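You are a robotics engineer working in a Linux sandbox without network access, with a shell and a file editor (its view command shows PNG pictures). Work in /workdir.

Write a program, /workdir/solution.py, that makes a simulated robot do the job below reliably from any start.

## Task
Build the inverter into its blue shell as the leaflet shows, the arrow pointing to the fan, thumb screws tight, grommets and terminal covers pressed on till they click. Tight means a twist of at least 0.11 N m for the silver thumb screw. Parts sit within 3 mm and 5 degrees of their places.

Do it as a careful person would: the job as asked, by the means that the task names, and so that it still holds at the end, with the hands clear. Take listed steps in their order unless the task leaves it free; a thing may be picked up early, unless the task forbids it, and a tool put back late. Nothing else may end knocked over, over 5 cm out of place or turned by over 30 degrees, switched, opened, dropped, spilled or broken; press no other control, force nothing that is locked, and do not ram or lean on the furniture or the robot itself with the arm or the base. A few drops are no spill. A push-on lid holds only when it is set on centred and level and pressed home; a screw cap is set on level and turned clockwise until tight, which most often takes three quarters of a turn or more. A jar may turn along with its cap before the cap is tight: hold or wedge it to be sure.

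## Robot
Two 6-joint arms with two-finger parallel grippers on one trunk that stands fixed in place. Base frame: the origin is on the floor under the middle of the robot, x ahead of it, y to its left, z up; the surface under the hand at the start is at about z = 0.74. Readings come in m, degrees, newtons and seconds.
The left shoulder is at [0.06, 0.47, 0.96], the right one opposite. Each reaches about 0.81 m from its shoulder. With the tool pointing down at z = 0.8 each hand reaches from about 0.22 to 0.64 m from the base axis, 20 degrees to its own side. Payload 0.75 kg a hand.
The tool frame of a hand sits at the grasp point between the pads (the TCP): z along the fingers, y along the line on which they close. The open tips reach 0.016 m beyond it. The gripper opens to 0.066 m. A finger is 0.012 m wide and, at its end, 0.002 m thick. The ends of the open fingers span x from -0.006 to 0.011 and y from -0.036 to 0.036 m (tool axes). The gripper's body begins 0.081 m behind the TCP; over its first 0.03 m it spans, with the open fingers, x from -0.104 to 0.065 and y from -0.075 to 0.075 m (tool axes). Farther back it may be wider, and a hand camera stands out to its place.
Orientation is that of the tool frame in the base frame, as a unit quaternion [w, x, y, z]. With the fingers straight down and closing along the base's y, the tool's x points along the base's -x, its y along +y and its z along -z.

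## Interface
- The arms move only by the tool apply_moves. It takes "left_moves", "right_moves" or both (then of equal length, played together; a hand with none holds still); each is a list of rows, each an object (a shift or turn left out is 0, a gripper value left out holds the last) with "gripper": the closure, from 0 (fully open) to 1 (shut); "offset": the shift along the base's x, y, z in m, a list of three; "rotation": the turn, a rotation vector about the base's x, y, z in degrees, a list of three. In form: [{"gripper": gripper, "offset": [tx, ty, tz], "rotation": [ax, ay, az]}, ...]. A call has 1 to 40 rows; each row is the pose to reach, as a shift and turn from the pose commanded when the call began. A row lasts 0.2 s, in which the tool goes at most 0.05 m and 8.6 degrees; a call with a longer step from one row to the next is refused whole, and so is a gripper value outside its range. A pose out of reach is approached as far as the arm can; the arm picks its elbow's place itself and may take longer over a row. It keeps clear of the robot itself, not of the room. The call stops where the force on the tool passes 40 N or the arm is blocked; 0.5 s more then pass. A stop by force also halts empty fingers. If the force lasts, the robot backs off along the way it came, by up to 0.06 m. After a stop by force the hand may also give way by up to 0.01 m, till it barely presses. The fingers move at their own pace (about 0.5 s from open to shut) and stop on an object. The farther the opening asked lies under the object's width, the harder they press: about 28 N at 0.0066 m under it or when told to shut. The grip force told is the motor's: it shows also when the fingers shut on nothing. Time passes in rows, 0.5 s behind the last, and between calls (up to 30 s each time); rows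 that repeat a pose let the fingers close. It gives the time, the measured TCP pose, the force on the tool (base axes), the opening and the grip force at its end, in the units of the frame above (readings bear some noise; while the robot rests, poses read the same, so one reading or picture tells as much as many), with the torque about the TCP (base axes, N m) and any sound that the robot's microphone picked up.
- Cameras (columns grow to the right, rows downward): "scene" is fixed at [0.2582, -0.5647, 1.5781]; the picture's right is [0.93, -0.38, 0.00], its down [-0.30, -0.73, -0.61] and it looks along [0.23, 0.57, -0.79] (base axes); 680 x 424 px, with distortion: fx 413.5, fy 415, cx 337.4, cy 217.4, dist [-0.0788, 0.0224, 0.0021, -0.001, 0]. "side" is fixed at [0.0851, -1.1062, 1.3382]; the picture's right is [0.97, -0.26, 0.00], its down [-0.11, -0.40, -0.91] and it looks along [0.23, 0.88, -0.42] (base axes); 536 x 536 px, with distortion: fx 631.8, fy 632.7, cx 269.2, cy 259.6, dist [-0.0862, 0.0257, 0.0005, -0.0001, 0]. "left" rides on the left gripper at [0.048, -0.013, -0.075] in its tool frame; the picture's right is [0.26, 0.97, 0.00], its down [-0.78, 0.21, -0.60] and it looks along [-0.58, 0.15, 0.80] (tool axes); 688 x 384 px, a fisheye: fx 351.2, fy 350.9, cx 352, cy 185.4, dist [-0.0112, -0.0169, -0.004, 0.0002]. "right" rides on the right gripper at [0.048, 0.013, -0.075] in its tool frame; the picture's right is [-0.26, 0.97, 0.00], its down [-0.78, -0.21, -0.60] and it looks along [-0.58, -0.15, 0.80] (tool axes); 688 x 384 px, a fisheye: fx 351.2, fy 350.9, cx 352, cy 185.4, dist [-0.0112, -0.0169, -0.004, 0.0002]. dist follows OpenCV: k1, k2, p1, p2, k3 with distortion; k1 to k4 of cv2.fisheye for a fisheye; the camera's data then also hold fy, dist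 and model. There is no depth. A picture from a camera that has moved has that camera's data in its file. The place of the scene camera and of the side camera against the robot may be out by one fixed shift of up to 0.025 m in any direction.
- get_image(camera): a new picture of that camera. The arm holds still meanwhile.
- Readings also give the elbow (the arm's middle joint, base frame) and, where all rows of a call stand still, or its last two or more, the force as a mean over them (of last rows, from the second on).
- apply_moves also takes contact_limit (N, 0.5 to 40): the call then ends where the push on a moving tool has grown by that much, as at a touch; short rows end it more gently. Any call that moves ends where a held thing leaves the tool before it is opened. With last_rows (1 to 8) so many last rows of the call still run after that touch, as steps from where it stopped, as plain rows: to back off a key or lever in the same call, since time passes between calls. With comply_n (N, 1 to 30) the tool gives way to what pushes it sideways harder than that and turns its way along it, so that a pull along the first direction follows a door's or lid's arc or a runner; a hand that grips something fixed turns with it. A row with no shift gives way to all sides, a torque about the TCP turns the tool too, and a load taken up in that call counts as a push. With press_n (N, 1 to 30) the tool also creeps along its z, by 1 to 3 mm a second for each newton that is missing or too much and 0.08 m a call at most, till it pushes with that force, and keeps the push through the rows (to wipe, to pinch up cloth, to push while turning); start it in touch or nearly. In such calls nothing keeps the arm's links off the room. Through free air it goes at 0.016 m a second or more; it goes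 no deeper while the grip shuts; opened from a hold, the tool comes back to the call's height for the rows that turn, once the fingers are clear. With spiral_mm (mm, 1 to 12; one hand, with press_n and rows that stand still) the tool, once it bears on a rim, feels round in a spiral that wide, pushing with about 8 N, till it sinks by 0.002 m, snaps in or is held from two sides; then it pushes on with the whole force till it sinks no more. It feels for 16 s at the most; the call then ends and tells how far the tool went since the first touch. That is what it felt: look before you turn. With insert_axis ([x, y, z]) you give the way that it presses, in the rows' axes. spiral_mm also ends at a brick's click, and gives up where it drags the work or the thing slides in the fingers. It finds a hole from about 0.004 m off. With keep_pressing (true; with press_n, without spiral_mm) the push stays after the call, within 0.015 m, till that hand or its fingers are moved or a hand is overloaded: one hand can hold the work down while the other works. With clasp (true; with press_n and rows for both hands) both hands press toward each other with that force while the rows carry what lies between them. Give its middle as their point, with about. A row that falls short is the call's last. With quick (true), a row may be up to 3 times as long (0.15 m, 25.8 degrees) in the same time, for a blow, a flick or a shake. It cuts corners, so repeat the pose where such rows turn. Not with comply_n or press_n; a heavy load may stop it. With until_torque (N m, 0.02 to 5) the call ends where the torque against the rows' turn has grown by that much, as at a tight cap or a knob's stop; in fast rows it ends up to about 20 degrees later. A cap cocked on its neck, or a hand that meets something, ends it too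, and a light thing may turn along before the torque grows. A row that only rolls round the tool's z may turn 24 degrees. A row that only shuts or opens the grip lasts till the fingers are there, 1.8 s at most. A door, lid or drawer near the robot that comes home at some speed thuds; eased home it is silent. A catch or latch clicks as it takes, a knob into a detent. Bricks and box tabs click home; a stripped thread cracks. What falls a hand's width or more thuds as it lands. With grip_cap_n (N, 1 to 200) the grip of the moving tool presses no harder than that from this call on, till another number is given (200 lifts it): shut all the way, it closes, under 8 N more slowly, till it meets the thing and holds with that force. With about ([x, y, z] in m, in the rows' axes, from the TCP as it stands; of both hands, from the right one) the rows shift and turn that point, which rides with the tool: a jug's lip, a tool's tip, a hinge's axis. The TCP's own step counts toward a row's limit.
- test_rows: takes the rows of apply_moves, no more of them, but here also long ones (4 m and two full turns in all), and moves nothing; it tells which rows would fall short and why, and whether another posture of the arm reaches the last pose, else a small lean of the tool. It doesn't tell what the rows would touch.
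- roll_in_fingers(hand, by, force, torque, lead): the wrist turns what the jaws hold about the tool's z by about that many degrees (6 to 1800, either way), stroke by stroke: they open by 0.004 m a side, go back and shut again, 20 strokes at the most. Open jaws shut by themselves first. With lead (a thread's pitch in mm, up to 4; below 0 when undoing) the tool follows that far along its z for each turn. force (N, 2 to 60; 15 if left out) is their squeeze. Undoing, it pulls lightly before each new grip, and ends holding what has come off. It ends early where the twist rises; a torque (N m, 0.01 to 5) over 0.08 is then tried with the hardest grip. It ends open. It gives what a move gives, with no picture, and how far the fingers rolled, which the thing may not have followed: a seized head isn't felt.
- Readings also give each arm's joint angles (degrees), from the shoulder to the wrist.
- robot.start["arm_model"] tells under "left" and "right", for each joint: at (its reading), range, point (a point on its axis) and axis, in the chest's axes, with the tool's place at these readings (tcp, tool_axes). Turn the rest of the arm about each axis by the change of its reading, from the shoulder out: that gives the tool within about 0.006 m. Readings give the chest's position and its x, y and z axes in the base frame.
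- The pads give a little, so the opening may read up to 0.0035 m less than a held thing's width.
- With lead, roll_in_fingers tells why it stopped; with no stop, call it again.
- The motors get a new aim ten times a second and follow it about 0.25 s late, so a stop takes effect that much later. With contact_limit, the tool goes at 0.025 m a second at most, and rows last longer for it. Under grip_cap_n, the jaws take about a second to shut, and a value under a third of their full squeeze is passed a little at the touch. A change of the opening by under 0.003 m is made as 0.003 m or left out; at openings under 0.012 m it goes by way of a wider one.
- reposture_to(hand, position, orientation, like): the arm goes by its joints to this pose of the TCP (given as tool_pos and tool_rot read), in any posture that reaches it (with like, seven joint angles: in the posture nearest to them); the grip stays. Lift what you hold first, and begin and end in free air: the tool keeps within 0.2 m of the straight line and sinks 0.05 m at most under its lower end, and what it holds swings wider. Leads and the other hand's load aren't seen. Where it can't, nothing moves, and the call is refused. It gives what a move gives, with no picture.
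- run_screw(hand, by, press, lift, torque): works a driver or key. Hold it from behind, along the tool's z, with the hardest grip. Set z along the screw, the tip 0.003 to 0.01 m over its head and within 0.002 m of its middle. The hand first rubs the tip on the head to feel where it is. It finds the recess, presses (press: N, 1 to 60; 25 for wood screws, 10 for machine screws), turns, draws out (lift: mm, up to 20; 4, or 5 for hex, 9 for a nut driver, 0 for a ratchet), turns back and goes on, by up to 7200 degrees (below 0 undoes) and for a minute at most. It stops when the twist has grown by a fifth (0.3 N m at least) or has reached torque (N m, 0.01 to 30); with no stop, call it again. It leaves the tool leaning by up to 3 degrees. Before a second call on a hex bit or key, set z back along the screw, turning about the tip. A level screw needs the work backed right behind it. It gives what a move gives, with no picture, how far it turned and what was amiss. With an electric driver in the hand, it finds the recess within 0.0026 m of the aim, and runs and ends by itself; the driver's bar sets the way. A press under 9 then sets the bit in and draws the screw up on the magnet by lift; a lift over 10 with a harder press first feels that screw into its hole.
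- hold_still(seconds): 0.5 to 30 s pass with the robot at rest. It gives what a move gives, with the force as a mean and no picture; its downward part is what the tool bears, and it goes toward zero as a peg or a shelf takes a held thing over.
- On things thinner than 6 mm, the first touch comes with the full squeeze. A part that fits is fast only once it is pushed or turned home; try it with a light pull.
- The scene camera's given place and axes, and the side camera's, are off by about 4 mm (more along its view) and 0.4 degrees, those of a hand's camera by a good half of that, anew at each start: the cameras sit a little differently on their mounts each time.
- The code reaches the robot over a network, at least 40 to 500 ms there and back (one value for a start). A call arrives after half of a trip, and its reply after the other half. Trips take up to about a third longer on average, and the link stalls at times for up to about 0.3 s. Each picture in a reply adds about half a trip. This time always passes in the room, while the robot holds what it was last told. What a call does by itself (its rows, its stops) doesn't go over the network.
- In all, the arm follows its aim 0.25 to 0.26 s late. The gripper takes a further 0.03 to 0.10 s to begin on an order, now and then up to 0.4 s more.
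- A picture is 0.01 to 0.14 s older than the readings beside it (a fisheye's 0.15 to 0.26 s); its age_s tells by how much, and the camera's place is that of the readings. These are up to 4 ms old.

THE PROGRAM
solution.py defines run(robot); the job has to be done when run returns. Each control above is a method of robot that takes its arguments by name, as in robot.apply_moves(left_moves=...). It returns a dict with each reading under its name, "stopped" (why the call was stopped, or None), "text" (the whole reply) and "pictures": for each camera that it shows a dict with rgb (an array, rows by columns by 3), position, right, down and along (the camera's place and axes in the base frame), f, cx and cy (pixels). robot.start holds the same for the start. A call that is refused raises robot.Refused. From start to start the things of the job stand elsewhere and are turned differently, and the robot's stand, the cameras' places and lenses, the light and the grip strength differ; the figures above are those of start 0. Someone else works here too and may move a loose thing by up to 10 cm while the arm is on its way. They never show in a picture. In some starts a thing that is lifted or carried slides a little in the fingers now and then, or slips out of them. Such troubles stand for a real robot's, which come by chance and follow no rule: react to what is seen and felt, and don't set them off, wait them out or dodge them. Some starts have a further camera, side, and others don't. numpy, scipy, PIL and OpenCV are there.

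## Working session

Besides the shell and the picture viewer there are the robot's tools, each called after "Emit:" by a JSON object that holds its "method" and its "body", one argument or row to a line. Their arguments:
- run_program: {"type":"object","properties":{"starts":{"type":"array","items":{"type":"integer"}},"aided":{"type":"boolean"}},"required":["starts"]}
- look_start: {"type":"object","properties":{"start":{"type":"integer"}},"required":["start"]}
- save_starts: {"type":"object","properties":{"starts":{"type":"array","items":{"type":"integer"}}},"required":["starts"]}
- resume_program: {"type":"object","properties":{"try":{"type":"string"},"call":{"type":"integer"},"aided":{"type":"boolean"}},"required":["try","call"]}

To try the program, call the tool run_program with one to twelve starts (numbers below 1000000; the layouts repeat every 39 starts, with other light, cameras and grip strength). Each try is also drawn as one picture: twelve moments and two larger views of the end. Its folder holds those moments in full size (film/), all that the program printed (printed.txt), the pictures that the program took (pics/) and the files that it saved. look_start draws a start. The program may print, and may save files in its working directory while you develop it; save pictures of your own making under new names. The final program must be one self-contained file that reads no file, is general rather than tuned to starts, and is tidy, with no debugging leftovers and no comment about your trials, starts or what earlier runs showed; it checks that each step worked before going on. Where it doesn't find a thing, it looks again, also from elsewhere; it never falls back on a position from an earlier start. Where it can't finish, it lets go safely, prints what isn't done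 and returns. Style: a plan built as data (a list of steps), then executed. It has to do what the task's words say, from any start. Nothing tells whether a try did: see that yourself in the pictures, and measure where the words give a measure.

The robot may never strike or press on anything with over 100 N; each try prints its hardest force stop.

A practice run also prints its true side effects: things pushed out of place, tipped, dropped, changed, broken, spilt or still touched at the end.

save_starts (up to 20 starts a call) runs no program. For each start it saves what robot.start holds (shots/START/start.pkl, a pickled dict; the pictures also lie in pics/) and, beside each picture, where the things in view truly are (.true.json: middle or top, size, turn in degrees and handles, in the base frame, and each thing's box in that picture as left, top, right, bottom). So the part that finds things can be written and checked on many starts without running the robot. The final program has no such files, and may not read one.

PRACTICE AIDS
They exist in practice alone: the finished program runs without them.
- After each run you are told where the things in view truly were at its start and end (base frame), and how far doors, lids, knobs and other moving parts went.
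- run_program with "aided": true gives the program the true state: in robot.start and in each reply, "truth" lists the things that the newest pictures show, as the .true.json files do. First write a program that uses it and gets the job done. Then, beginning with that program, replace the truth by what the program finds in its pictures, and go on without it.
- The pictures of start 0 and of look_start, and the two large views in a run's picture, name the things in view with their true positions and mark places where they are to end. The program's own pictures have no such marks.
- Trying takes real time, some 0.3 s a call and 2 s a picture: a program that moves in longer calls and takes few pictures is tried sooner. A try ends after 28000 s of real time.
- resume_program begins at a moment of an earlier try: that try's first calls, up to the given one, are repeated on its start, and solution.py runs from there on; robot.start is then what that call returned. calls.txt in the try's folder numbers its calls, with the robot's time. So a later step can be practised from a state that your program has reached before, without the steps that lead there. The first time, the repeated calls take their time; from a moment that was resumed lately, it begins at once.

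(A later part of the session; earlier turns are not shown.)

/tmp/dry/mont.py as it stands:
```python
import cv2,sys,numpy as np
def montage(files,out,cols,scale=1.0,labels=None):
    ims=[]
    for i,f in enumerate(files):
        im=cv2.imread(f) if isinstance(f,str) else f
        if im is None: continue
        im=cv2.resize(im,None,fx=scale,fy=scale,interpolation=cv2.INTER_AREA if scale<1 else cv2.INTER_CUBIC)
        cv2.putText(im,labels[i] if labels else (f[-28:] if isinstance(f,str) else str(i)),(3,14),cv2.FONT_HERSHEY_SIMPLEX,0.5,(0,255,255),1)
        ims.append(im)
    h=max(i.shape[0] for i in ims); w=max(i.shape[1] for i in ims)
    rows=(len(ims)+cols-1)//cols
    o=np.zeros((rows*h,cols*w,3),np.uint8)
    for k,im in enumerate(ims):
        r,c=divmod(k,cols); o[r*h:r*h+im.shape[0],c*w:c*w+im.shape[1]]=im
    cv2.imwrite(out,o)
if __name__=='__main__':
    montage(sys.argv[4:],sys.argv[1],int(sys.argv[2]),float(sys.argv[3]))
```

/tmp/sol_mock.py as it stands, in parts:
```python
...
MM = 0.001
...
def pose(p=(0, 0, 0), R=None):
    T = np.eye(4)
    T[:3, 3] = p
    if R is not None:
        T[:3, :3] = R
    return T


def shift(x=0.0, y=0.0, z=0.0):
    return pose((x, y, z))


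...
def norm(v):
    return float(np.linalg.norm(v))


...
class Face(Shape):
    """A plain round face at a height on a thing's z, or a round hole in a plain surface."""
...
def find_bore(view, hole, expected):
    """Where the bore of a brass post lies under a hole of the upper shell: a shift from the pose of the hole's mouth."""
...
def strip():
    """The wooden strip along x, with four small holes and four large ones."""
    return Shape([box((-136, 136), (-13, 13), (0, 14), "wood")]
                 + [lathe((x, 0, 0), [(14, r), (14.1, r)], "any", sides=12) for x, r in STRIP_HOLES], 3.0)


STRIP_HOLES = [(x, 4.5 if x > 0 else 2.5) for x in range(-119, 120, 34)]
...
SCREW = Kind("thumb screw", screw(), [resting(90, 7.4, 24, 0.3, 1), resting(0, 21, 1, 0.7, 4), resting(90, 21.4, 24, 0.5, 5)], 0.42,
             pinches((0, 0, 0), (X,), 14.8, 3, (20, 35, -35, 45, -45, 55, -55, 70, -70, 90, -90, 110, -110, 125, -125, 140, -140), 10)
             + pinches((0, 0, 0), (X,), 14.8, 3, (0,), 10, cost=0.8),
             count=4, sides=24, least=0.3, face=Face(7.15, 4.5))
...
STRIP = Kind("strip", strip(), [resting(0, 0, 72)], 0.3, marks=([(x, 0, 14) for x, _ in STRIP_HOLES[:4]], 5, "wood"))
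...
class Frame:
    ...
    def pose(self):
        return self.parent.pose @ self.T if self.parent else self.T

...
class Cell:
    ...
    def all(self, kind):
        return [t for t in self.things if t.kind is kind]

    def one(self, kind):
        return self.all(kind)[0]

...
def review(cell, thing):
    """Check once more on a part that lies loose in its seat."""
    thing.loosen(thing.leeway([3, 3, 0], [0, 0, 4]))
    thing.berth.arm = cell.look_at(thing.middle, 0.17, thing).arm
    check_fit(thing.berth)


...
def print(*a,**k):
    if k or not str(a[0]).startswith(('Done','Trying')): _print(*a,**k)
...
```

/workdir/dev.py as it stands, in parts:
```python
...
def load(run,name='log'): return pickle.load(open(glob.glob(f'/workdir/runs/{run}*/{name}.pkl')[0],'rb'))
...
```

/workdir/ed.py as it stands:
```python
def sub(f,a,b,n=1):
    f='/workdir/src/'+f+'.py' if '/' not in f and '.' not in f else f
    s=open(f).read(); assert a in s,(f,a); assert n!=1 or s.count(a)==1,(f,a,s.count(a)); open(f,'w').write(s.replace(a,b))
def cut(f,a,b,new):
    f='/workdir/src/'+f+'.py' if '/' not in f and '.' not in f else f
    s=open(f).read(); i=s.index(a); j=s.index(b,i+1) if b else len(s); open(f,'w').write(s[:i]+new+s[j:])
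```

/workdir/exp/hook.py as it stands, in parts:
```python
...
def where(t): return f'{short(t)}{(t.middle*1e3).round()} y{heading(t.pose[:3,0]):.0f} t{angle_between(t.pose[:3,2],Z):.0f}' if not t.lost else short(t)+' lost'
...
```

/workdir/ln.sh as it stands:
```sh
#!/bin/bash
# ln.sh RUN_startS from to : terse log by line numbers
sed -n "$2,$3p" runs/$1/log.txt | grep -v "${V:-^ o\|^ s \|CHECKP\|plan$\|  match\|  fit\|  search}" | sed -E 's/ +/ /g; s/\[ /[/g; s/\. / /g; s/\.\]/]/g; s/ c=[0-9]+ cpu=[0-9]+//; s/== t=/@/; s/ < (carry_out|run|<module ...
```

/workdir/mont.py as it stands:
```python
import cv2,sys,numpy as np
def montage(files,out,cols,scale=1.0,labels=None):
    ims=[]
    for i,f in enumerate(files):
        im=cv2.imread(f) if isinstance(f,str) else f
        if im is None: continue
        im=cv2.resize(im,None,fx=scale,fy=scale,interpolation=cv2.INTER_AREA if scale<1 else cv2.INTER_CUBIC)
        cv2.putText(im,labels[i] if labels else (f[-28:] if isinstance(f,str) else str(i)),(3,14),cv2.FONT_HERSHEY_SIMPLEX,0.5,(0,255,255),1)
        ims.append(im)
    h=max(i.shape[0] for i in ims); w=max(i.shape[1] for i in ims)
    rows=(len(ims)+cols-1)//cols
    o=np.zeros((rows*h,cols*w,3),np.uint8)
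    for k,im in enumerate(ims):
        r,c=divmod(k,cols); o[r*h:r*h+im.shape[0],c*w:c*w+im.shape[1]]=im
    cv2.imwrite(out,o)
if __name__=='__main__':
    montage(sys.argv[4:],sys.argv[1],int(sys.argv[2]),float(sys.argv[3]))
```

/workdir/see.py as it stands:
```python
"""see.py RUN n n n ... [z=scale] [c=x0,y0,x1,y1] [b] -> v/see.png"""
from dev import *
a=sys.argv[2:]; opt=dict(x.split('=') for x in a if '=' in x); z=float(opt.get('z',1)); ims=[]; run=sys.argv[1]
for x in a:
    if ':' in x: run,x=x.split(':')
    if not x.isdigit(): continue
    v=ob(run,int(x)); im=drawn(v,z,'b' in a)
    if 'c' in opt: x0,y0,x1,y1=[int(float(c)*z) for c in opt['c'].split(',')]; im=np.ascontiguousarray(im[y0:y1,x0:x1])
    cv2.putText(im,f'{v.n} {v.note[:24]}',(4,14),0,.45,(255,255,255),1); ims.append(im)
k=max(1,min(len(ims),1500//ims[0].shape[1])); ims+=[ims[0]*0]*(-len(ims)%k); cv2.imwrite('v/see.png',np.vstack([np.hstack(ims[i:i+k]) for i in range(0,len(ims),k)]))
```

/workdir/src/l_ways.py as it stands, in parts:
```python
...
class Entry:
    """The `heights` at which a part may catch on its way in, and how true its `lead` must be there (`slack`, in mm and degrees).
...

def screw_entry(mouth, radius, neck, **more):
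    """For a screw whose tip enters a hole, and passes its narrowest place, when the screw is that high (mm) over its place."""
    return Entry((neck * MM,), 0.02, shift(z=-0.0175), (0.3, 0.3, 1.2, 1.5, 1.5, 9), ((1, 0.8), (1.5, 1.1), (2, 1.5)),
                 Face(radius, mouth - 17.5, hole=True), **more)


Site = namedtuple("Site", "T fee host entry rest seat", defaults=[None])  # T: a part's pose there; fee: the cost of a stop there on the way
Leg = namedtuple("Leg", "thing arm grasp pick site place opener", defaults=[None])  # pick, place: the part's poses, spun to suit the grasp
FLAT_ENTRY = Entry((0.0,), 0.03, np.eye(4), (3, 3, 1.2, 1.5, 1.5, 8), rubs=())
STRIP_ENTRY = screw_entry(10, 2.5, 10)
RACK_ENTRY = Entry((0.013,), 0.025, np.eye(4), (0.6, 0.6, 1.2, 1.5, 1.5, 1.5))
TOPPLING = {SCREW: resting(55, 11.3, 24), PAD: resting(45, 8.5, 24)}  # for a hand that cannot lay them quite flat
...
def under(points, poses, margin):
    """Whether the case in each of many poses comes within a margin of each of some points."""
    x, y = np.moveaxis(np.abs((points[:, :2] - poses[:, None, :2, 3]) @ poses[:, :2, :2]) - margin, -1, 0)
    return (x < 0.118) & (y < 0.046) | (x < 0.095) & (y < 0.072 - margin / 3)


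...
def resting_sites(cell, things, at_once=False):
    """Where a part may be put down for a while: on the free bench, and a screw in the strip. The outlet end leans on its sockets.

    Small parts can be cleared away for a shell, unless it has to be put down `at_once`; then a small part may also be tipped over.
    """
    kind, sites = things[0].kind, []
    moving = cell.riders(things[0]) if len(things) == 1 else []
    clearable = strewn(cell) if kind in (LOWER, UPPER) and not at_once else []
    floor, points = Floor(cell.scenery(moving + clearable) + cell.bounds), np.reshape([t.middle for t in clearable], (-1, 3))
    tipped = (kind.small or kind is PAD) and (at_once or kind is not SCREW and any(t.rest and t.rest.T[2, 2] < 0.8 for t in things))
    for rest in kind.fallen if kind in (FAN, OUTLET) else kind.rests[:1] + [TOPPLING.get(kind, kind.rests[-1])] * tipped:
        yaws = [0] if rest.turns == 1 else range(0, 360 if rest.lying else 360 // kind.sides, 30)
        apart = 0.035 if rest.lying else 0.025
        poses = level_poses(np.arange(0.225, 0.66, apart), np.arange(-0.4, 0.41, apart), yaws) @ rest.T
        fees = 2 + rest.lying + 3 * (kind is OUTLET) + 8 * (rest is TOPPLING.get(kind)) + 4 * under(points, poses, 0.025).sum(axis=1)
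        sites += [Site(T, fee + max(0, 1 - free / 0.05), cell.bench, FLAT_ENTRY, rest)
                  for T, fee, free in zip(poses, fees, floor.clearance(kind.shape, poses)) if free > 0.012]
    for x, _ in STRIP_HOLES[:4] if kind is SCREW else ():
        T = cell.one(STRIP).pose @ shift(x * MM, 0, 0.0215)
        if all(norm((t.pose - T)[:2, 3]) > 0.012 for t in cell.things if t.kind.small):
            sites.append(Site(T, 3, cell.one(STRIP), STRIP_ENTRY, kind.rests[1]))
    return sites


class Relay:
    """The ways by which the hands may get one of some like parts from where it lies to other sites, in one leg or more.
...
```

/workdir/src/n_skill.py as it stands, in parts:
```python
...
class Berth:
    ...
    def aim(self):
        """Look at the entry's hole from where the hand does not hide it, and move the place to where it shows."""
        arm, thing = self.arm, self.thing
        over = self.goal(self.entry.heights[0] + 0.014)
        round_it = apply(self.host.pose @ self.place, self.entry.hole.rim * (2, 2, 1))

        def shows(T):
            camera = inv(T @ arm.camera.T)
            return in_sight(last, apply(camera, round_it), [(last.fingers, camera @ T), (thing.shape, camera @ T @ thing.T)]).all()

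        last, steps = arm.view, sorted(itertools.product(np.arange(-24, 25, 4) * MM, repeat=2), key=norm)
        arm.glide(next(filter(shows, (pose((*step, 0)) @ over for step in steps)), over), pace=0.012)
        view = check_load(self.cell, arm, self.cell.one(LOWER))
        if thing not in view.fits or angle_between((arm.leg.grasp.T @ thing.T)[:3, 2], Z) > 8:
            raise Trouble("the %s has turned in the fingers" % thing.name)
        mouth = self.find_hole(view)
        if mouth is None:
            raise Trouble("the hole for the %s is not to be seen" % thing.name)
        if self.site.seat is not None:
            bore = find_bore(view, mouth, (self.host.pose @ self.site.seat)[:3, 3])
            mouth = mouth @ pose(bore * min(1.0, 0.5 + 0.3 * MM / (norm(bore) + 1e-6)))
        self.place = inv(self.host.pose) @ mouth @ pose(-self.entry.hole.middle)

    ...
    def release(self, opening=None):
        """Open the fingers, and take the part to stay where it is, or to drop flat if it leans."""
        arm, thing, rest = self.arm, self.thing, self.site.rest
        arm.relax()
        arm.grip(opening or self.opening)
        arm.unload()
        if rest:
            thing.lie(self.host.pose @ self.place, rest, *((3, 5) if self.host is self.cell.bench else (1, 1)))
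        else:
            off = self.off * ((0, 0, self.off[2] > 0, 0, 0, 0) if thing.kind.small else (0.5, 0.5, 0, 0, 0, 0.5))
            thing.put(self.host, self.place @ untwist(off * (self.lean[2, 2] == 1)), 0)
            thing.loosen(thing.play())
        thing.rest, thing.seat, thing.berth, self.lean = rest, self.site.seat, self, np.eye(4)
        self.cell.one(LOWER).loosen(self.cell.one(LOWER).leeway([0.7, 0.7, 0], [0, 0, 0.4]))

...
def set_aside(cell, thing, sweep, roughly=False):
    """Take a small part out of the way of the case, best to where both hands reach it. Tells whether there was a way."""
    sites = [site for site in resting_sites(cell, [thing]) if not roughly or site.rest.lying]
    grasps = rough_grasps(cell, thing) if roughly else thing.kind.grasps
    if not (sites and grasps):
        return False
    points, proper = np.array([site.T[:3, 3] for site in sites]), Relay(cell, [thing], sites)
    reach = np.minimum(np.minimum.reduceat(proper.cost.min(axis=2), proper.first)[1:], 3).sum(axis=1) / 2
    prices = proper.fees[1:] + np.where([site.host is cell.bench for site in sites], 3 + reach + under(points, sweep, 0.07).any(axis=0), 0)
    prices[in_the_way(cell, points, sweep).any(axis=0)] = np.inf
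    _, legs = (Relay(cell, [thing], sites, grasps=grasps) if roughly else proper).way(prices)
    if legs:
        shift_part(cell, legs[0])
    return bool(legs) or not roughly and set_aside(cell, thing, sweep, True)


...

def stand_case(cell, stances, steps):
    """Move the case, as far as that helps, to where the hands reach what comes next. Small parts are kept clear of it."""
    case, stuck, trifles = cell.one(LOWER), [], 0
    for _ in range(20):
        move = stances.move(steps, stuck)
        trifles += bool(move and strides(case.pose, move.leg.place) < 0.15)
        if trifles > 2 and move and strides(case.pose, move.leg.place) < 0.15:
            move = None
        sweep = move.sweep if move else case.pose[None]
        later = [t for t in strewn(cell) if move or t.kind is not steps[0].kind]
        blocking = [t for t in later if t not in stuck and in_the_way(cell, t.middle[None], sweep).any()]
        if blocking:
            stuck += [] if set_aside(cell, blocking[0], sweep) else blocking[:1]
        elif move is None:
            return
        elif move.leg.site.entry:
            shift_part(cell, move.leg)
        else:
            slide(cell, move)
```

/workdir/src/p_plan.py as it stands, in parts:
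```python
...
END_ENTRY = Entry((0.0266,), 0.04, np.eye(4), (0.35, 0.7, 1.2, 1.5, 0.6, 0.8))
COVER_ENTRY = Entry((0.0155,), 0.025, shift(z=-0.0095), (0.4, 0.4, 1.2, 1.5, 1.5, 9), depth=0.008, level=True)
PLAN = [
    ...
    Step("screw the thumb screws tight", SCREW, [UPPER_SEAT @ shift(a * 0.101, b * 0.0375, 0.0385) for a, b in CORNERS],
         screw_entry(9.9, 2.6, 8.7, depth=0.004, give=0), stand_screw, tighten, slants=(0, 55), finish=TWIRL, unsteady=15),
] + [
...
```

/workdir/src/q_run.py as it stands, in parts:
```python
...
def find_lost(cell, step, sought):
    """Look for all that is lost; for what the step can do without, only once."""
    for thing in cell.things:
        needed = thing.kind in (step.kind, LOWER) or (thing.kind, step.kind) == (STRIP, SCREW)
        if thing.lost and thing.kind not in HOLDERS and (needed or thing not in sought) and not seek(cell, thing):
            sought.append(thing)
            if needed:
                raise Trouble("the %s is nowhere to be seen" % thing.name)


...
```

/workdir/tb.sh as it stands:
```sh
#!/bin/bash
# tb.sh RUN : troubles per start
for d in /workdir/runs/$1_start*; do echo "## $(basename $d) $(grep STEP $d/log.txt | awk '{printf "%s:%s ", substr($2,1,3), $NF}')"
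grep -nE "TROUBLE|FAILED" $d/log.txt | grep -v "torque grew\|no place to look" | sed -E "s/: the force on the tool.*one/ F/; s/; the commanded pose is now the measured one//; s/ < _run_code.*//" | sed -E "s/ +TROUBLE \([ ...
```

```bash
cd /workdir && python - <<'E'
from ed import *
cut('src/l_ways.py','def screw_entry','Site = namedtuple','')
sub('src/l_ways.py','STRIP_ENTRY = screw_entry(10, 2.5, 10)\n','')
cut('src/l_ways.py','    for x, _ in STRIP_HOLES[:4] if kind is SCREW','    return sites\n\n\nclass Relay','')
sub('src/l_ways.py','Where a part may be put down for a while: on the free bench, and a screw in the strip. The outlet','Where a part may be put down on the bench for a while. The outlet')
sub('src/p_plan.py','''         screw_entry(9.9, 2.6, 8.7, depth=0.004, give=0), stand_screw''','''         SCREW_ENTRY, stand_screw''')
sub('src/p_plan.py','COVER_ENTRY = ','''SCREW_ENTRY = Entry((0.0087,), 0.02, shift(z=-0.0175), (0.3, 0.3, 1.2, 1.5, 1.5, 9), ((1, 0.8), (1.5, 1.1), (2, 1.5)),
                    hole=Face(2.6, -7.6, hole=True), depth=0.004, give=0)
COVER_ENTRY = ''')
sub('src/n_skill.py','''        if self.site.seat is not None:
            bore = find_bore(view, mouth, (self.host.pose @ self.site.seat)[:3, 3])
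            mouth = mouth @ pose(bore * min(1.0, 0.5 + 0.3 * MM / (norm(bore) + 1e-6)))
''','''        bore = find_bore(view, mouth, (self.host.pose @ self.site.seat)[:3, 3])
        mouth = mouth @ pose(bore * min(1.0, 0.5 + 0.3 * MM / (norm(bore) + 1e-6)))
''')
sub('src/n_skill.py','rest, *((3, 5) if self.host is self.cell.bench else (1, 1)))','rest, 3, 5)')
sub('src/n_skill.py','np.where([site.host is cell.bench for site in sites], 3 + reach + under(points, sweep, 0.07).any(axis=0), 0)','reach + under(points, sweep, 0.07).any(axis=0)')
sub('src/q_run.py',' or (thing.kind, step.kind) == (STRIP, SCREW)','')
sub('src/q_run.py','''                stand_case(cell, stances, steps)
                for thing in cell.all(step.hides):
                    review(cell, thing)
''','''                if not (step.hides and cell.one(step.kind).parent is case):
                    stand_case(cell, stances, steps)
                    for thing in cell.all(step.hides):
                        review(cell, thing)
''')
E
cat ed.py; sed -n 3,12p src/l_ways.py | head -3; sed -n 20,30p src/l_ways.py; python build.py exp/hook.py; (./dr.sh 10 17 18 2 8 20 > v/dr3.txt &) ; ./tb.sh 047 | awk '/start88/,/start91/' | cut -c1-150 | head -14;  f=runs/047_start88/log.txt; a=$(grep -n "take low" $f | head -1 | cut -d: -f1); V="CHECKP\|plan$\|  fit\|  match\|  search" W=150 ./ln.sh 047_start88 $((a)) $((a+42))
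```

```text
def sub(f,a,b,n=1):
    f='/workdir/src/'+f+'.py' if '/' not in f and '.' not in f else f
    s=open(f).read(); assert a in s,(f,a); assert n!=1 or s.count(a)==1,(f,a,s.count(a)); open(f,'w').write(s.replace(a,b))
def cut(f,a,b,new):
    f='/workdir/src/'+f+'.py' if '/' not in f and '.' not in f else f
    s=open(f).read(); i=s.index(a); j=s.index(b,i+1) if b else len(s); open(f,'w').write(s[:i]+new+s[j:])
# ---------------------------------------------------------------- choosing grasps, and sites at which to change them

@dataclass(frozen=True)
    level: bool = False


Site = namedtuple("Site", "T fee host entry rest seat", defaults=[None])  # T: a part's pose there; fee: the cost of a stop there on the way
Leg = namedtuple("Leg", "thing arm grasp pick site place opener", defaults=[None])  # pick, place: the part's poses, spun to suit the grasp
FLAT_ENTRY = Entry((0.0,), 0.03, np.eye(4), (3, 3, 1.2, 1.5, 1.5, 8), rubs=())
RACK_ENTRY = Entry((0.013,), 0.025, np.eye(4), (0.6, 0.6, 1.2, 1.5, 1.5, 1.5))
TOPPLING = {SCREW: resting(55, 11.3, 24), PAD: resting(45, 8.5, 24)}  # for a hand that cannot lay them quite flat


class Floor(Chart):
3349 lines
## 047_start88 gro:1732 lin:2956 cir:3955 
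403: left hand was stopped in row 4 (left hand) F @go<travel<approach<insert<put_down<shift_part
405: left hand was stopped in row 6 (left hand): the arm was blocked @go<travel<approach<insert<put_down<
409: left hand was stopped in row 4 (left hand) F @go<travel<approach<insert<put_down<put_back
462: left hand was stopped in row 6 (left hand) F @go<travel<approach<insert<put_down<shift_part
465: left hand was stopped in row 4 (left hand) F @enter<work_in<insert<put_down<shift_part
469: lower shell has left the fingers @check_load<approach<insert<put_down<put_back<clear_away
544: lower shell is nowhere to be seen @find_lost<
582: case is not where it was @approach<push_on<
587: left hand was stopped in row 4 (left hand) F @enter<work_in<insert<put_down<put_back
595: a place is out of the left arm's reach @reach<line<sink<work_in<insert<put_down<put_back
597: case is not where it was @locate_case<
651: case is not where it was @approach<push_on<
663: case is not where it was @locate_case<
@792 take low[597 57 770] y-174 t0 left tilt 30 w 3 q [41.9 62.1 49 -29.8 50.4 -116.7]
 o159 l low:0.92/0.5 liner:0.70/0.8 | 
 o160 l low:0.91/0.2 liner:0.72/0.4 gro0:0.81/0.2 | 
 s n=2 left=0.97 [0.8 -0.7 0.8 -0.1 0.1 0.3]
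 shut 3.0 [0.8 -0.4 0.7 0 0.1 0.4] low[597 57 770] y-174 t0 true[599 58 769] y-174 t0
 o161 l low:0.98/1.4 liner:0.77/0.7 gro0:0.70/0.6 gro1:0.85/0.4 | 
 inhand 3.0 [-0.5 -0.7 -2.3 -2.2 1.2 0.2]
@815 bring low to bench [440 340 740] q [4.6 37 100.2 37.7 49.1 68.1]
 !! 818.3 stopped in row 4 (left hand)
 TROUBLE ('the left hand was stopped in row 4 (left hand)',) @ play < steer < go < travel < approach < insert < put_down < shift_part
 !! 821.7 stopped in row 6 (left hand): the arm was blocked
 TROUBLE ('the left hand was stopped in row 6 (left hand): the arm was blocked',) @ play < steer < go < travel < approach < insert < put_down < shift_
@822 put back low [-0.5 -0.7 -2.3 -2.2 1.2 0.2]
@822 bring low to bench [575 100 740] q [37.8 50.6 71.8 -28.2 35 -122.2]
 !! 824.5 stopped in row 4 (left hand)
 TROUBLE ('the left hand was stopped in row 4 (left hand)',) @ play < steer < go < travel < approach < insert < put_down < put_back
 o162 l low:0.85/1.8 liner:0.98/0.6 gro1:0.84/0.4 | 
 o163 l low:0.87/0.3 liner:0.87/0.4 gro1:0.77/0.5 | 
 s n=1 left=0.35 [0.4 -0.1 2.2 -0.2 0.1 0 ]
 entered 0.0 [0.2 0 2 -0.2 0.2 0 ] F [1.9 -1.9 1.9] gap 2.6
 sunk True [-1.4 1.7 2.3 0.3 0.4 -0.2] F [-1.7 -0.1 1.7] gap 2.6
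 o164 l low:0.87/3.8 strip:0.83/0.1 liner:0.99/0.2 | 
 result low True [-3.7 1.3 0 0 0 0.1] true[581 99 769] y180 t0
 o165 l low:0.92/0.6 strip:1.00/0.5 liner:0.94/1.1 stand:0.67/1.2 pad:0.60/1.2 | 
 located low[579 99 770] y-180 t0 -> low[579 99 770] y-180 t0 true[581 99 769] y180 t0
@858 take gro3[364 80 748] y0 t0 left tilt 0 w 15 q [52.9 43.7 80.8 -1.9 54.9 -36.1]
 o166 l gro3:0.99/0.6 low:0.69/0.7 strip:0.97/0.7 scr0:0.51/0.8 | scr1:0.00(24)
 o167 l gro3:1.00/0.5 low:0.70/0.7 strip:0.94/0.5 red:1.00/0.6 scr0:0.66/0.5 | scr1:0.11(28)
 s n=1 left=0.42 [0.3 0.4 -0.2 -0.1 0 0 ]
 shut 12.9 [0 0.4 -0.2 -0.1 0.1 0 ] gro3[364 80 749] y0 t0 true[366 81 749] y27 t0
 o168 l gro3:0.85/0.9 low:0.75/0.5 strip:0.95/0.5 scr0:0.56/0.6 | 
 inhand 12.9 [0.1 -0.9 0 0 0.3 0 ]
@885 bring gro3 to seat [508.5 159.8 753 ] q [34.8 52.4 63.2 -1 63.9 125.3]
 o169 l gro3:0.96/0.6 low:0.90/0.5 strip:1.00/0.7 | 
 touch [-0.1 0.2 0.5] gro3[501 160 765] y180 t0 true[511 161 788] y-153 t0
 o170 l gro3:0.91/0.1 low:0.84/0.5 strip:1.00/0.5 | 
 s n=3 left=0.90 [-0.8 0.9 2.3 0.3 -0.2 -0.5]
 o171 l gro3:0.75/0.0 low:0.77/0.1 strip:1.00/0.2 | 
 s n=0 left=0.91 [-0.9 0.9 2.1 0.4 -0.1 -0.5]
 entered 0.0084 [-0.3 0.4 7.6 0.3 -0.3 -0.4] F [-3.1 3.1 -1.4] gap 13.5
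```

```bash
cd /workdir && V="CHECKP\|plan$\|  fit\|  match\|  search\|^ s " W=170 ./ln.sh 047_start88 452 500; grep "^left low" runs/047_start88/steers.txt | cut -c1-200; cat src/f_arm.py; sleep 200; cat v/dr3.txt; PYTHONPATH=. python - <<'E'
import cv2
im=cv2.imread('v/dry10.png'); im2=cv2.imread('v/dry17.png'); print(im.shape,im2.shape)
import numpy as np
cv2.imwrite('v/see.png',np.vstack([im,im2]))
E
```

```text
@985 take low[579 99 770] y180 t0 left tilt 30 w 3 q [38.5 52 69.5 -31 37.3 -120.8]
 o178 l low:0.89/0.2 liner:0.97/0.4 gro1:0.60/0.6 | gro3:0.00(13)
 o179 l low:0.97/0.2 liner:0.85/0.1 gro1:0.85/0.3 | gro3:0.00(22)
 shut 3.3 [0.5 -0.2 0 -0.2 -0.1 0.4] low[579 99 770] y180 t0 true[580 100 769] y180 t0
 o180 l low:0.99/2.6 liner:0.95/0.7 gro1:0.85/0.9 | 
 inhand 3.0 [0.1 -1.1 -2.7 -2.8 0.9 0.4]
@1014 bring low to bench [440 320 740] q [37.8 34.3 106.2 -30 58.6 -32.2]
 !! 1016.7 stopped in row 6 (left hand)
 TROUBLE ('the left hand was stopped in row 6 (left hand)',) @ play < steer < go < travel < approach < insert < put_down < shift_part
 o181 l low:0.97/2.1 liner:0.96/3.2 stand:0.57/3.6 | pad:0.20(56)
 !! 1026.3 stopped in row 4 (left hand)
 TROUBLE ('the left hand was stopped in row 4 (left hand)',) @ play < steer < glide < enter < work_in < insert < put_down < shift_part
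@1026 put back low [-0.7 -0.6 -1.6 -1.8 5.9 0 ]
@1026 bring low to bench [450 300 740] q [11.8 38.1 96.3 32.2 46 79.5]
 o182 l low:0.41/2.6 liner:0.74/0.5 stand:0.63/0.5 pad:0.89/0.7 | 
 TROUBLE ('the lower shell has left the fingers',) @ check_load < approach < insert < put_down < put_back < clear_away
@1043 seek low
 o183 l liner:0.72/1.6 | stand:0.38(72)
@1046 inspect lower shell [466 305 769.5] 0.0
 o184 l liner:0.76/0.9 | stand:0.33(98)
 o185 l liner:0.54/0.9 stand:0.94/0.9 pad:0.92/0.8 | 
 -> low lost true[463 292 810] y89 t21
 o186 l liner:0.59/0.4 stand:0.63/0.4 pad:0.93/0.4 | 
@1063 inspect lower shell [449 301 769.5] 0.0
 o187 l liner:0.88/1.0 | stand:0.39(56)
 o188 l stand:0.57/0.6 | liner:0.33(435)
 -> low lost true[463 292 810] y89 t21
 o189 l strip:1.00/0.4 liner:0.90/0.8 stand:0.45/0.9 scr0:0.71/0.3 | 
@1084 inspect lower shell [446.8 296.2 769.5] 0.0
 o190 l strip:0.95/2.1 liner:0.92/1.4 stand:0.73/1.5 | 
 o191 l stand:0.48/0.2 | liner:0.21(434)
left low 37.835 47.329 71.844 -26.355 37.938 -124.516 -1.479 6.510 7.483 -4.150 -20.123 5.095 0.023 0.544 0.301 -0.198 0.386 0.003 -0.010 -0.069 -0.063 0.030 -0.051 -0.041 0.000 0.011 -0.110 0.000 0.0
left low 36.008 53.278 62.119 -14.909 46.981 -135.536 -0.188 0.635 -1.159 1.022 1.020 -0.944 -0.046 0.066 0.355 0.292 0.340 -0.494 -0.002 -0.069 0.042 -0.039 0.084 -0.041 0.000 0.011 -0.110 0.000 0.00
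left low 37.758 30.093 106.221 -28.912 62.319 -34.390 -0.271 1.395 20.887 -4.887 -6.050 49.858 0.045 -2.117 -0.392 -0.054 1.567 -0.266 0.055 -0.199 0.361 -0.203 -0.042 0.394 0.000 0.000 0.000 0.000 0.
left low 11.786 34.274 96.211 30.336 49.230 82.239 -12.253 9.633 -3.092 29.175 -13.472 56.835 -0.057 -0.372 -0.583 0.600 0.229 0.375 0.055 -0.199 0.361 -0.203 -0.042 0.394 0.000 0.000 0.000 0.000 0.00


# ---------------------------------------------------------------- the arms

UPPER_ARM, FOREARM, WRIST = np.hypot(0.3, 0.06), 0.3, 0.2
CROOK = np.degrees(np.arctan2(0.06, 0.3))
JOINT_RANGE = np.array([[-60, -90, 14, -150, 8, -163], [120, 68.5, 165, 150, 118, 163]])
POINTING_DOWN = turn(Y, 180)


class Chain:
    """The geometry of one arm. Joints are in degrees: waist, shoulder, elbow, forearm roll, pitch, roll."""

    def __init__(self, side):
        self.sense = 1 if side == "right" else -1
        self.shoulder = np.array([0.06, -0.47 * self.sense, 0.96])

    def links(self, q):
        """The frames just after each joint, and last the tool's."""
        frames = [pose(self.shoulder) @ turn(Z, self.sense * q[0])]
        for length, axis, angle in ((0, Y, q[1] + CROOK), (UPPER_ARM, Y, q[2] - CROOK), (FOREARM, Z, self.sense * q[3]),
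                                    (0, Y, q[4]), (0, Z, self.sense * q[5]), (WRIST, Z, 0)):
            frames.append(frames[-1] @ shift(z=length) @ turn(axis, angle))
        return frames

    def forward(self, q):
        return self.links(q)[-1]

    def jacobian(self, q):
        """The tool's shift (m) and turn (radians) in base axes for each degree of each joint."""
        *frames, tool = self.links(q)
        axes = np.array([T[:3, 1] if k in (1, 2, 4) else self.sense * T[:3, 2] for k, T in enumerate(frames)])
        arms = tool[:3, 3] - np.array([T[:3, 3] for T in frames])
        return np.radians(np.c_[np.cross(axes, arms), axes].T)

    def inverse(self, T):
        """The joints for a pose, or for each of many; NaN where it is out of reach."""
        x, y, z = np.moveaxis(T[..., :3, 3] - WRIST * T[..., :3, 2] - self.shoulder, -1, 0)
        span = np.sqrt(x * x + y * y + z * z)
        span = np.where((span > 0.1) & (span < UPPER_ARM + FOREARM), span, np.nan)
        waist = np.arctan2(y, x)
        lean = np.arctan2(np.hypot(x, y), z) - np.arccos((UPPER_ARM ** 2 + span ** 2 - FOREARM ** 2) / (2 * UPPER_ARM * span))
        bend = np.pi - np.arccos((UPPER_ARM ** 2 + FOREARM ** 2 - span ** 2) / (2 * UPPER_ARM * FOREARM))
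        rx, ry, rz = np.moveaxis(T[..., :3, :3], (-2, -1), (0, 1))
        rx, ry = np.cos(waist) * rx + np.sin(waist) * ry, np.cos(waist) * ry - np.sin(waist) * rx
        rx, rz = np.cos(lean + bend) * rx - np.sin(lean + bend) * rz, np.cos(lean + bend) * rz + np.sin(lean + bend) * rx
        q = np.degrees(np.stack([self.sense * waist, lean, bend, self.sense * np.arctan2(ry[2], rx[2]),
                                 np.arccos(np.clip(rz[2], -1, 1)), self.sense * np.arctan2(rz[1], -rz[0])], -1))
        q += (0, -CROOK, CROOK, 0, 0, 0)
        return np.where(((q >= JOINT_RANGE[0]) & (q <= JOINT_RANGE[1])).all(axis=-1, keepdims=True), q, np.nan)


def lag(chain, q):
    """By how many degrees weight leaves each joint off its aim, and by how many friction holds it back."""
    _, shoulder, elbow, wrist, _, _, tool = (np.hypot(*(T[:2, 3] - chain.shoulder[:2])) for T in chain.links(q))
    upper, fore, hand = elbow - shoulder, wrist - elbow, tool - wrist
    return (np.array([0, 0.27 + 3.15 * upper + 2.25 * fore + 0.6 * hand, 1.3 * fore - 0.1, 0, 0, 0]),
            np.array([0.19, 0.6 + 1.7 * upper + 0.95 * fore + 0.6 * hand, 0.38 + 0.35 * fore, 0.29, 0.32, 0.27]))
10 156 52s worst=2.7 [sheL/180 25.9,0.3] groL [scrL] [sheL/165] [groR] groL [groR] [sheL/90] groR [groR] [scrR] [covR] [sheR/75 25.3,0.3] groR [sheR/90] [sheL/90] linL cirL30 <dragL 0.52,-0.06/75> [padL] [padR] theR-15 fanR-20:0.2,1.4 [endR] outL-30 uppR30 scrR55 scrR55:0.6,1.0 <dragR 0.51,0.00/90> scrR55:2.7,1.2 <dragL 0.52,0.1
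2 205 53s worst=1.0 groL <dragL 0.51,0.00/105> groR [scrL] [sheL/180] groL groL linL [scrR] [sheL/90] cirL-15 theL fanR [endR] outL-20 uppR30 scrR55 scrL55 [scrL] scrL55 [scrL] scrL45 redR-50 blaR-50:1.0,0.6
8 205 46s worst=1.4 [scrR*] groR groL [sheL/-90] groL [sheL/180] groL linL [scrR] [sheL/90] cirL-15 theL fanR [endR] outL-20 uppR30 scrR55:1.3,1.0 [scrL] scrL55 [scrL] scrL55 [scrR] scrR45 redR35:0.4,1.4 blaR-45
17 163 48s worst=1.7 <dragL 0.57,0.10/150> groL [groR] groL [groR] [scrL] [groR*] [scrR] [sheL/90] groR [sheR/60 16.2,0.9] [sheR/0] [groL] groR [covR] [sheR/0] [linL] linR-15:1.1,1.1 [sheR/90 0.4,26.9] [sheL/90] cirL-30 <dragL 0.52,-0.06/75> [padL] [padR] theR-15 fanR-20:0.2,1.4 [endR] outL-30 uppR30 scrL55:0.5,1.7 [scrR] scrR45
20 219 50s worst=1.0 [scrR] [scrL] groR groL groR [sheR/0] [groL] groL linL cirL-15 <dragR 0.41,-0.06/120> theL-30 fanR10 outR20 uppR scrR55 [scrL] scrL45 [scrL] scrL45 [scrL*] [scrL] scrR55 redR35 blaR35
18 228 51s worst=1.0 groR groL [groL] [sheL/0] groL [sheL/45] groR linL cirL-15 <dragL 0.45,-0.04/105> theL-30 fanR20 outR30 uppR15 scrR55 [scrR] scrR45 [scrR] scrR45 [scrR] scrR45 redR35:0.4,1.0 blaR-45Traceback (most recent call last):
  File "<stdin>", line 1, in <module>
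ModuleNotFoundError: No module named 'cv2'
```

View /workdir/v/see.png

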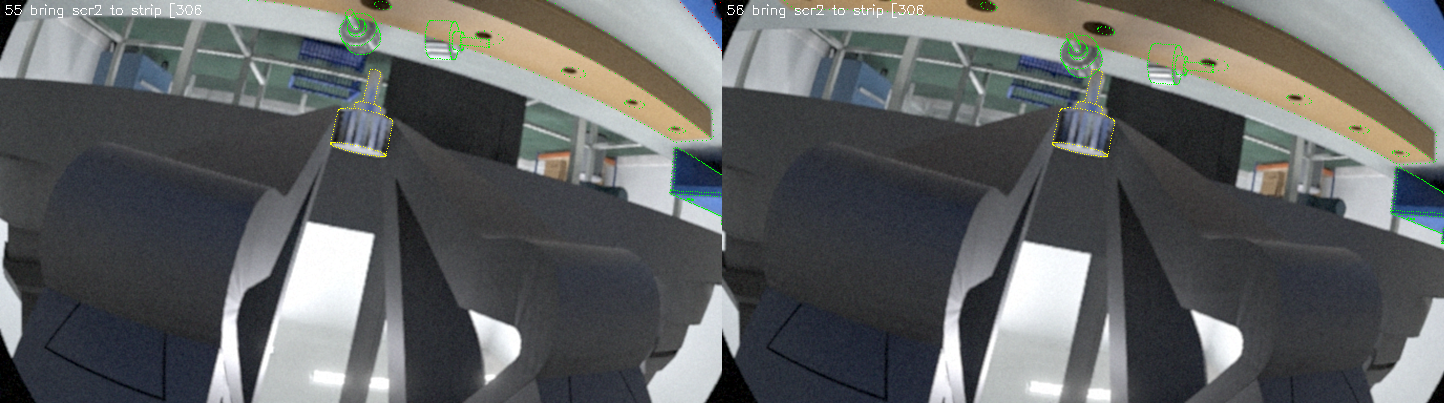

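```bash
cd /workdir && grep surveyed runs/047_start88/log.txt | cut -c1-900; sed -n 1,60p runs/047_start88/log.txt | grep -v "^ o" | cut -c1-200 | head -30; python - <<'E'
from dev import *
import pickle
d=pickle.load(open('runs/047_start88/o018.pkl','rb'))
import json,glob
t=json.load(open(glob.glob('shots/10/**/*scene*.true.json',recursive=True)[0]))
t=t if isinstance(t,list) else t.get('things',t)
for x in t: print(x['name'],x['centre'],x['yaw'])
E
python see.py 047_start88 181 182 183 186 z=1.05
```

```text
== t=468 c=199 cpu=60 surveyed low[597.  57. 770.] y-174 t0 up[ 537. -450.  761.] y93 t0 liner[572. 294. 758.] y90 t0 board lost fan lost out[ 618. -271.  770.] y0 t3 rack lost stand[608. 294. 748.] y-90 t0 strip[408.  19. 747.] y90 t0 pad[658. 294. 757.] y-90 t1 red[ 394. -171.  749.] y-0 t0 blk[ 700. -292.  749.] y-0 t0 gro0[ 546. -154.  748.] y0 t0 gro1[538. -87. 748.] y0 t0 gro2[ 502. -196.  748.] y0 t0 gro3[364.  80. 748.] y0 t0 scr0[475. 215. 747.] y25 t89 scr1[337.   9. 747.] y30 t90 scr2[ 376. -311.  747.] y-35 t90 scr3[ 484. -133.  747.] y16 t90
  search lower shell 0.79/31876@0.599,0.060 0.54/20102@0.550,-0.460
  match lower shell 0.79
  search upper shell 0.84/26927@0.545,-0.449
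  match upper shell 0.84
  search liner 0.81/12136@0.573,0.296
  match liner 0.81
  search circuit board 0.22/2474@0.438,0.591
  match circuit board 0.22
  search fan end 0.45/1819@0.562,0.551
  match fan end 0.45
  search outlet end 0.56/1314@0.615,-0.277 0.39/1728@0.614,-0.198 0.51/1161@0.508,0.541
  match outlet end 0.56
  search rack 
  search stand 0.47/2660@0.606,0.294
  search strip 0.84/8347@0.409,0.021 0.27/2210@0.582,-0.281
  match strip 0.84
  search rack 
  search circuit board 0.23/2487@0.438,0.591
== t=78 c=39 cpu=24 inspect circuit board [438.  591.  764.5] 0.0
  match circuit board 0.3
  fit [] [0.05]
  match circuit board 0.14
  fit [] [0.08]
  -> board lost true[423. 337. 764.] y1.0 t0
  search circuit board 
== t=114 c=44 cpu=25 seek board
  search circuit board 0.28/2885@0.467,0.625
== t=119 c=46 cpu=26 inspect circuit board [467.  625.  764.5] 0.0
  match circuit board 0.47
  fit [] [0.04]
blue lower shell [0.599, 0.058, 0.769] -174.0
pale green insulating liner [0.575, 0.295, 0.758] -90.0
tested circuit board [0.423, 0.337, 0.764] 1.0
pink thermal pad [0.66, 0.295, 0.758] -90.0
blue finned upper shell [0.539, -0.449, 0.761] -87.0
black fan end [0.62, -0.199, 0.771] 180.0
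black outlet end [0.62, -0.27, 0.77] 0.0
black rubber grommet [0.541, -0.086, 0.749] 125.0
silver thumb screw [0.352, 0.004, 0.747] -10.0
black rubber grommet [0.366, 0.081, 0.749] 27.0
silver thumb screw [0.478, 0.215, 0.747] 113.0
black rubber grommet [0.504, -0.196, 0.749] -16.0
silver thumb screw [0.379, -0.31, 0.747] 56.0
black rubber grommet [0.548, -0.153, 0.749] -60.0
silver thumb screw [0.486, -0.133, 0.747] 104.0
black terminal cover [0.702, -0.291, 0.749] -77.0
```

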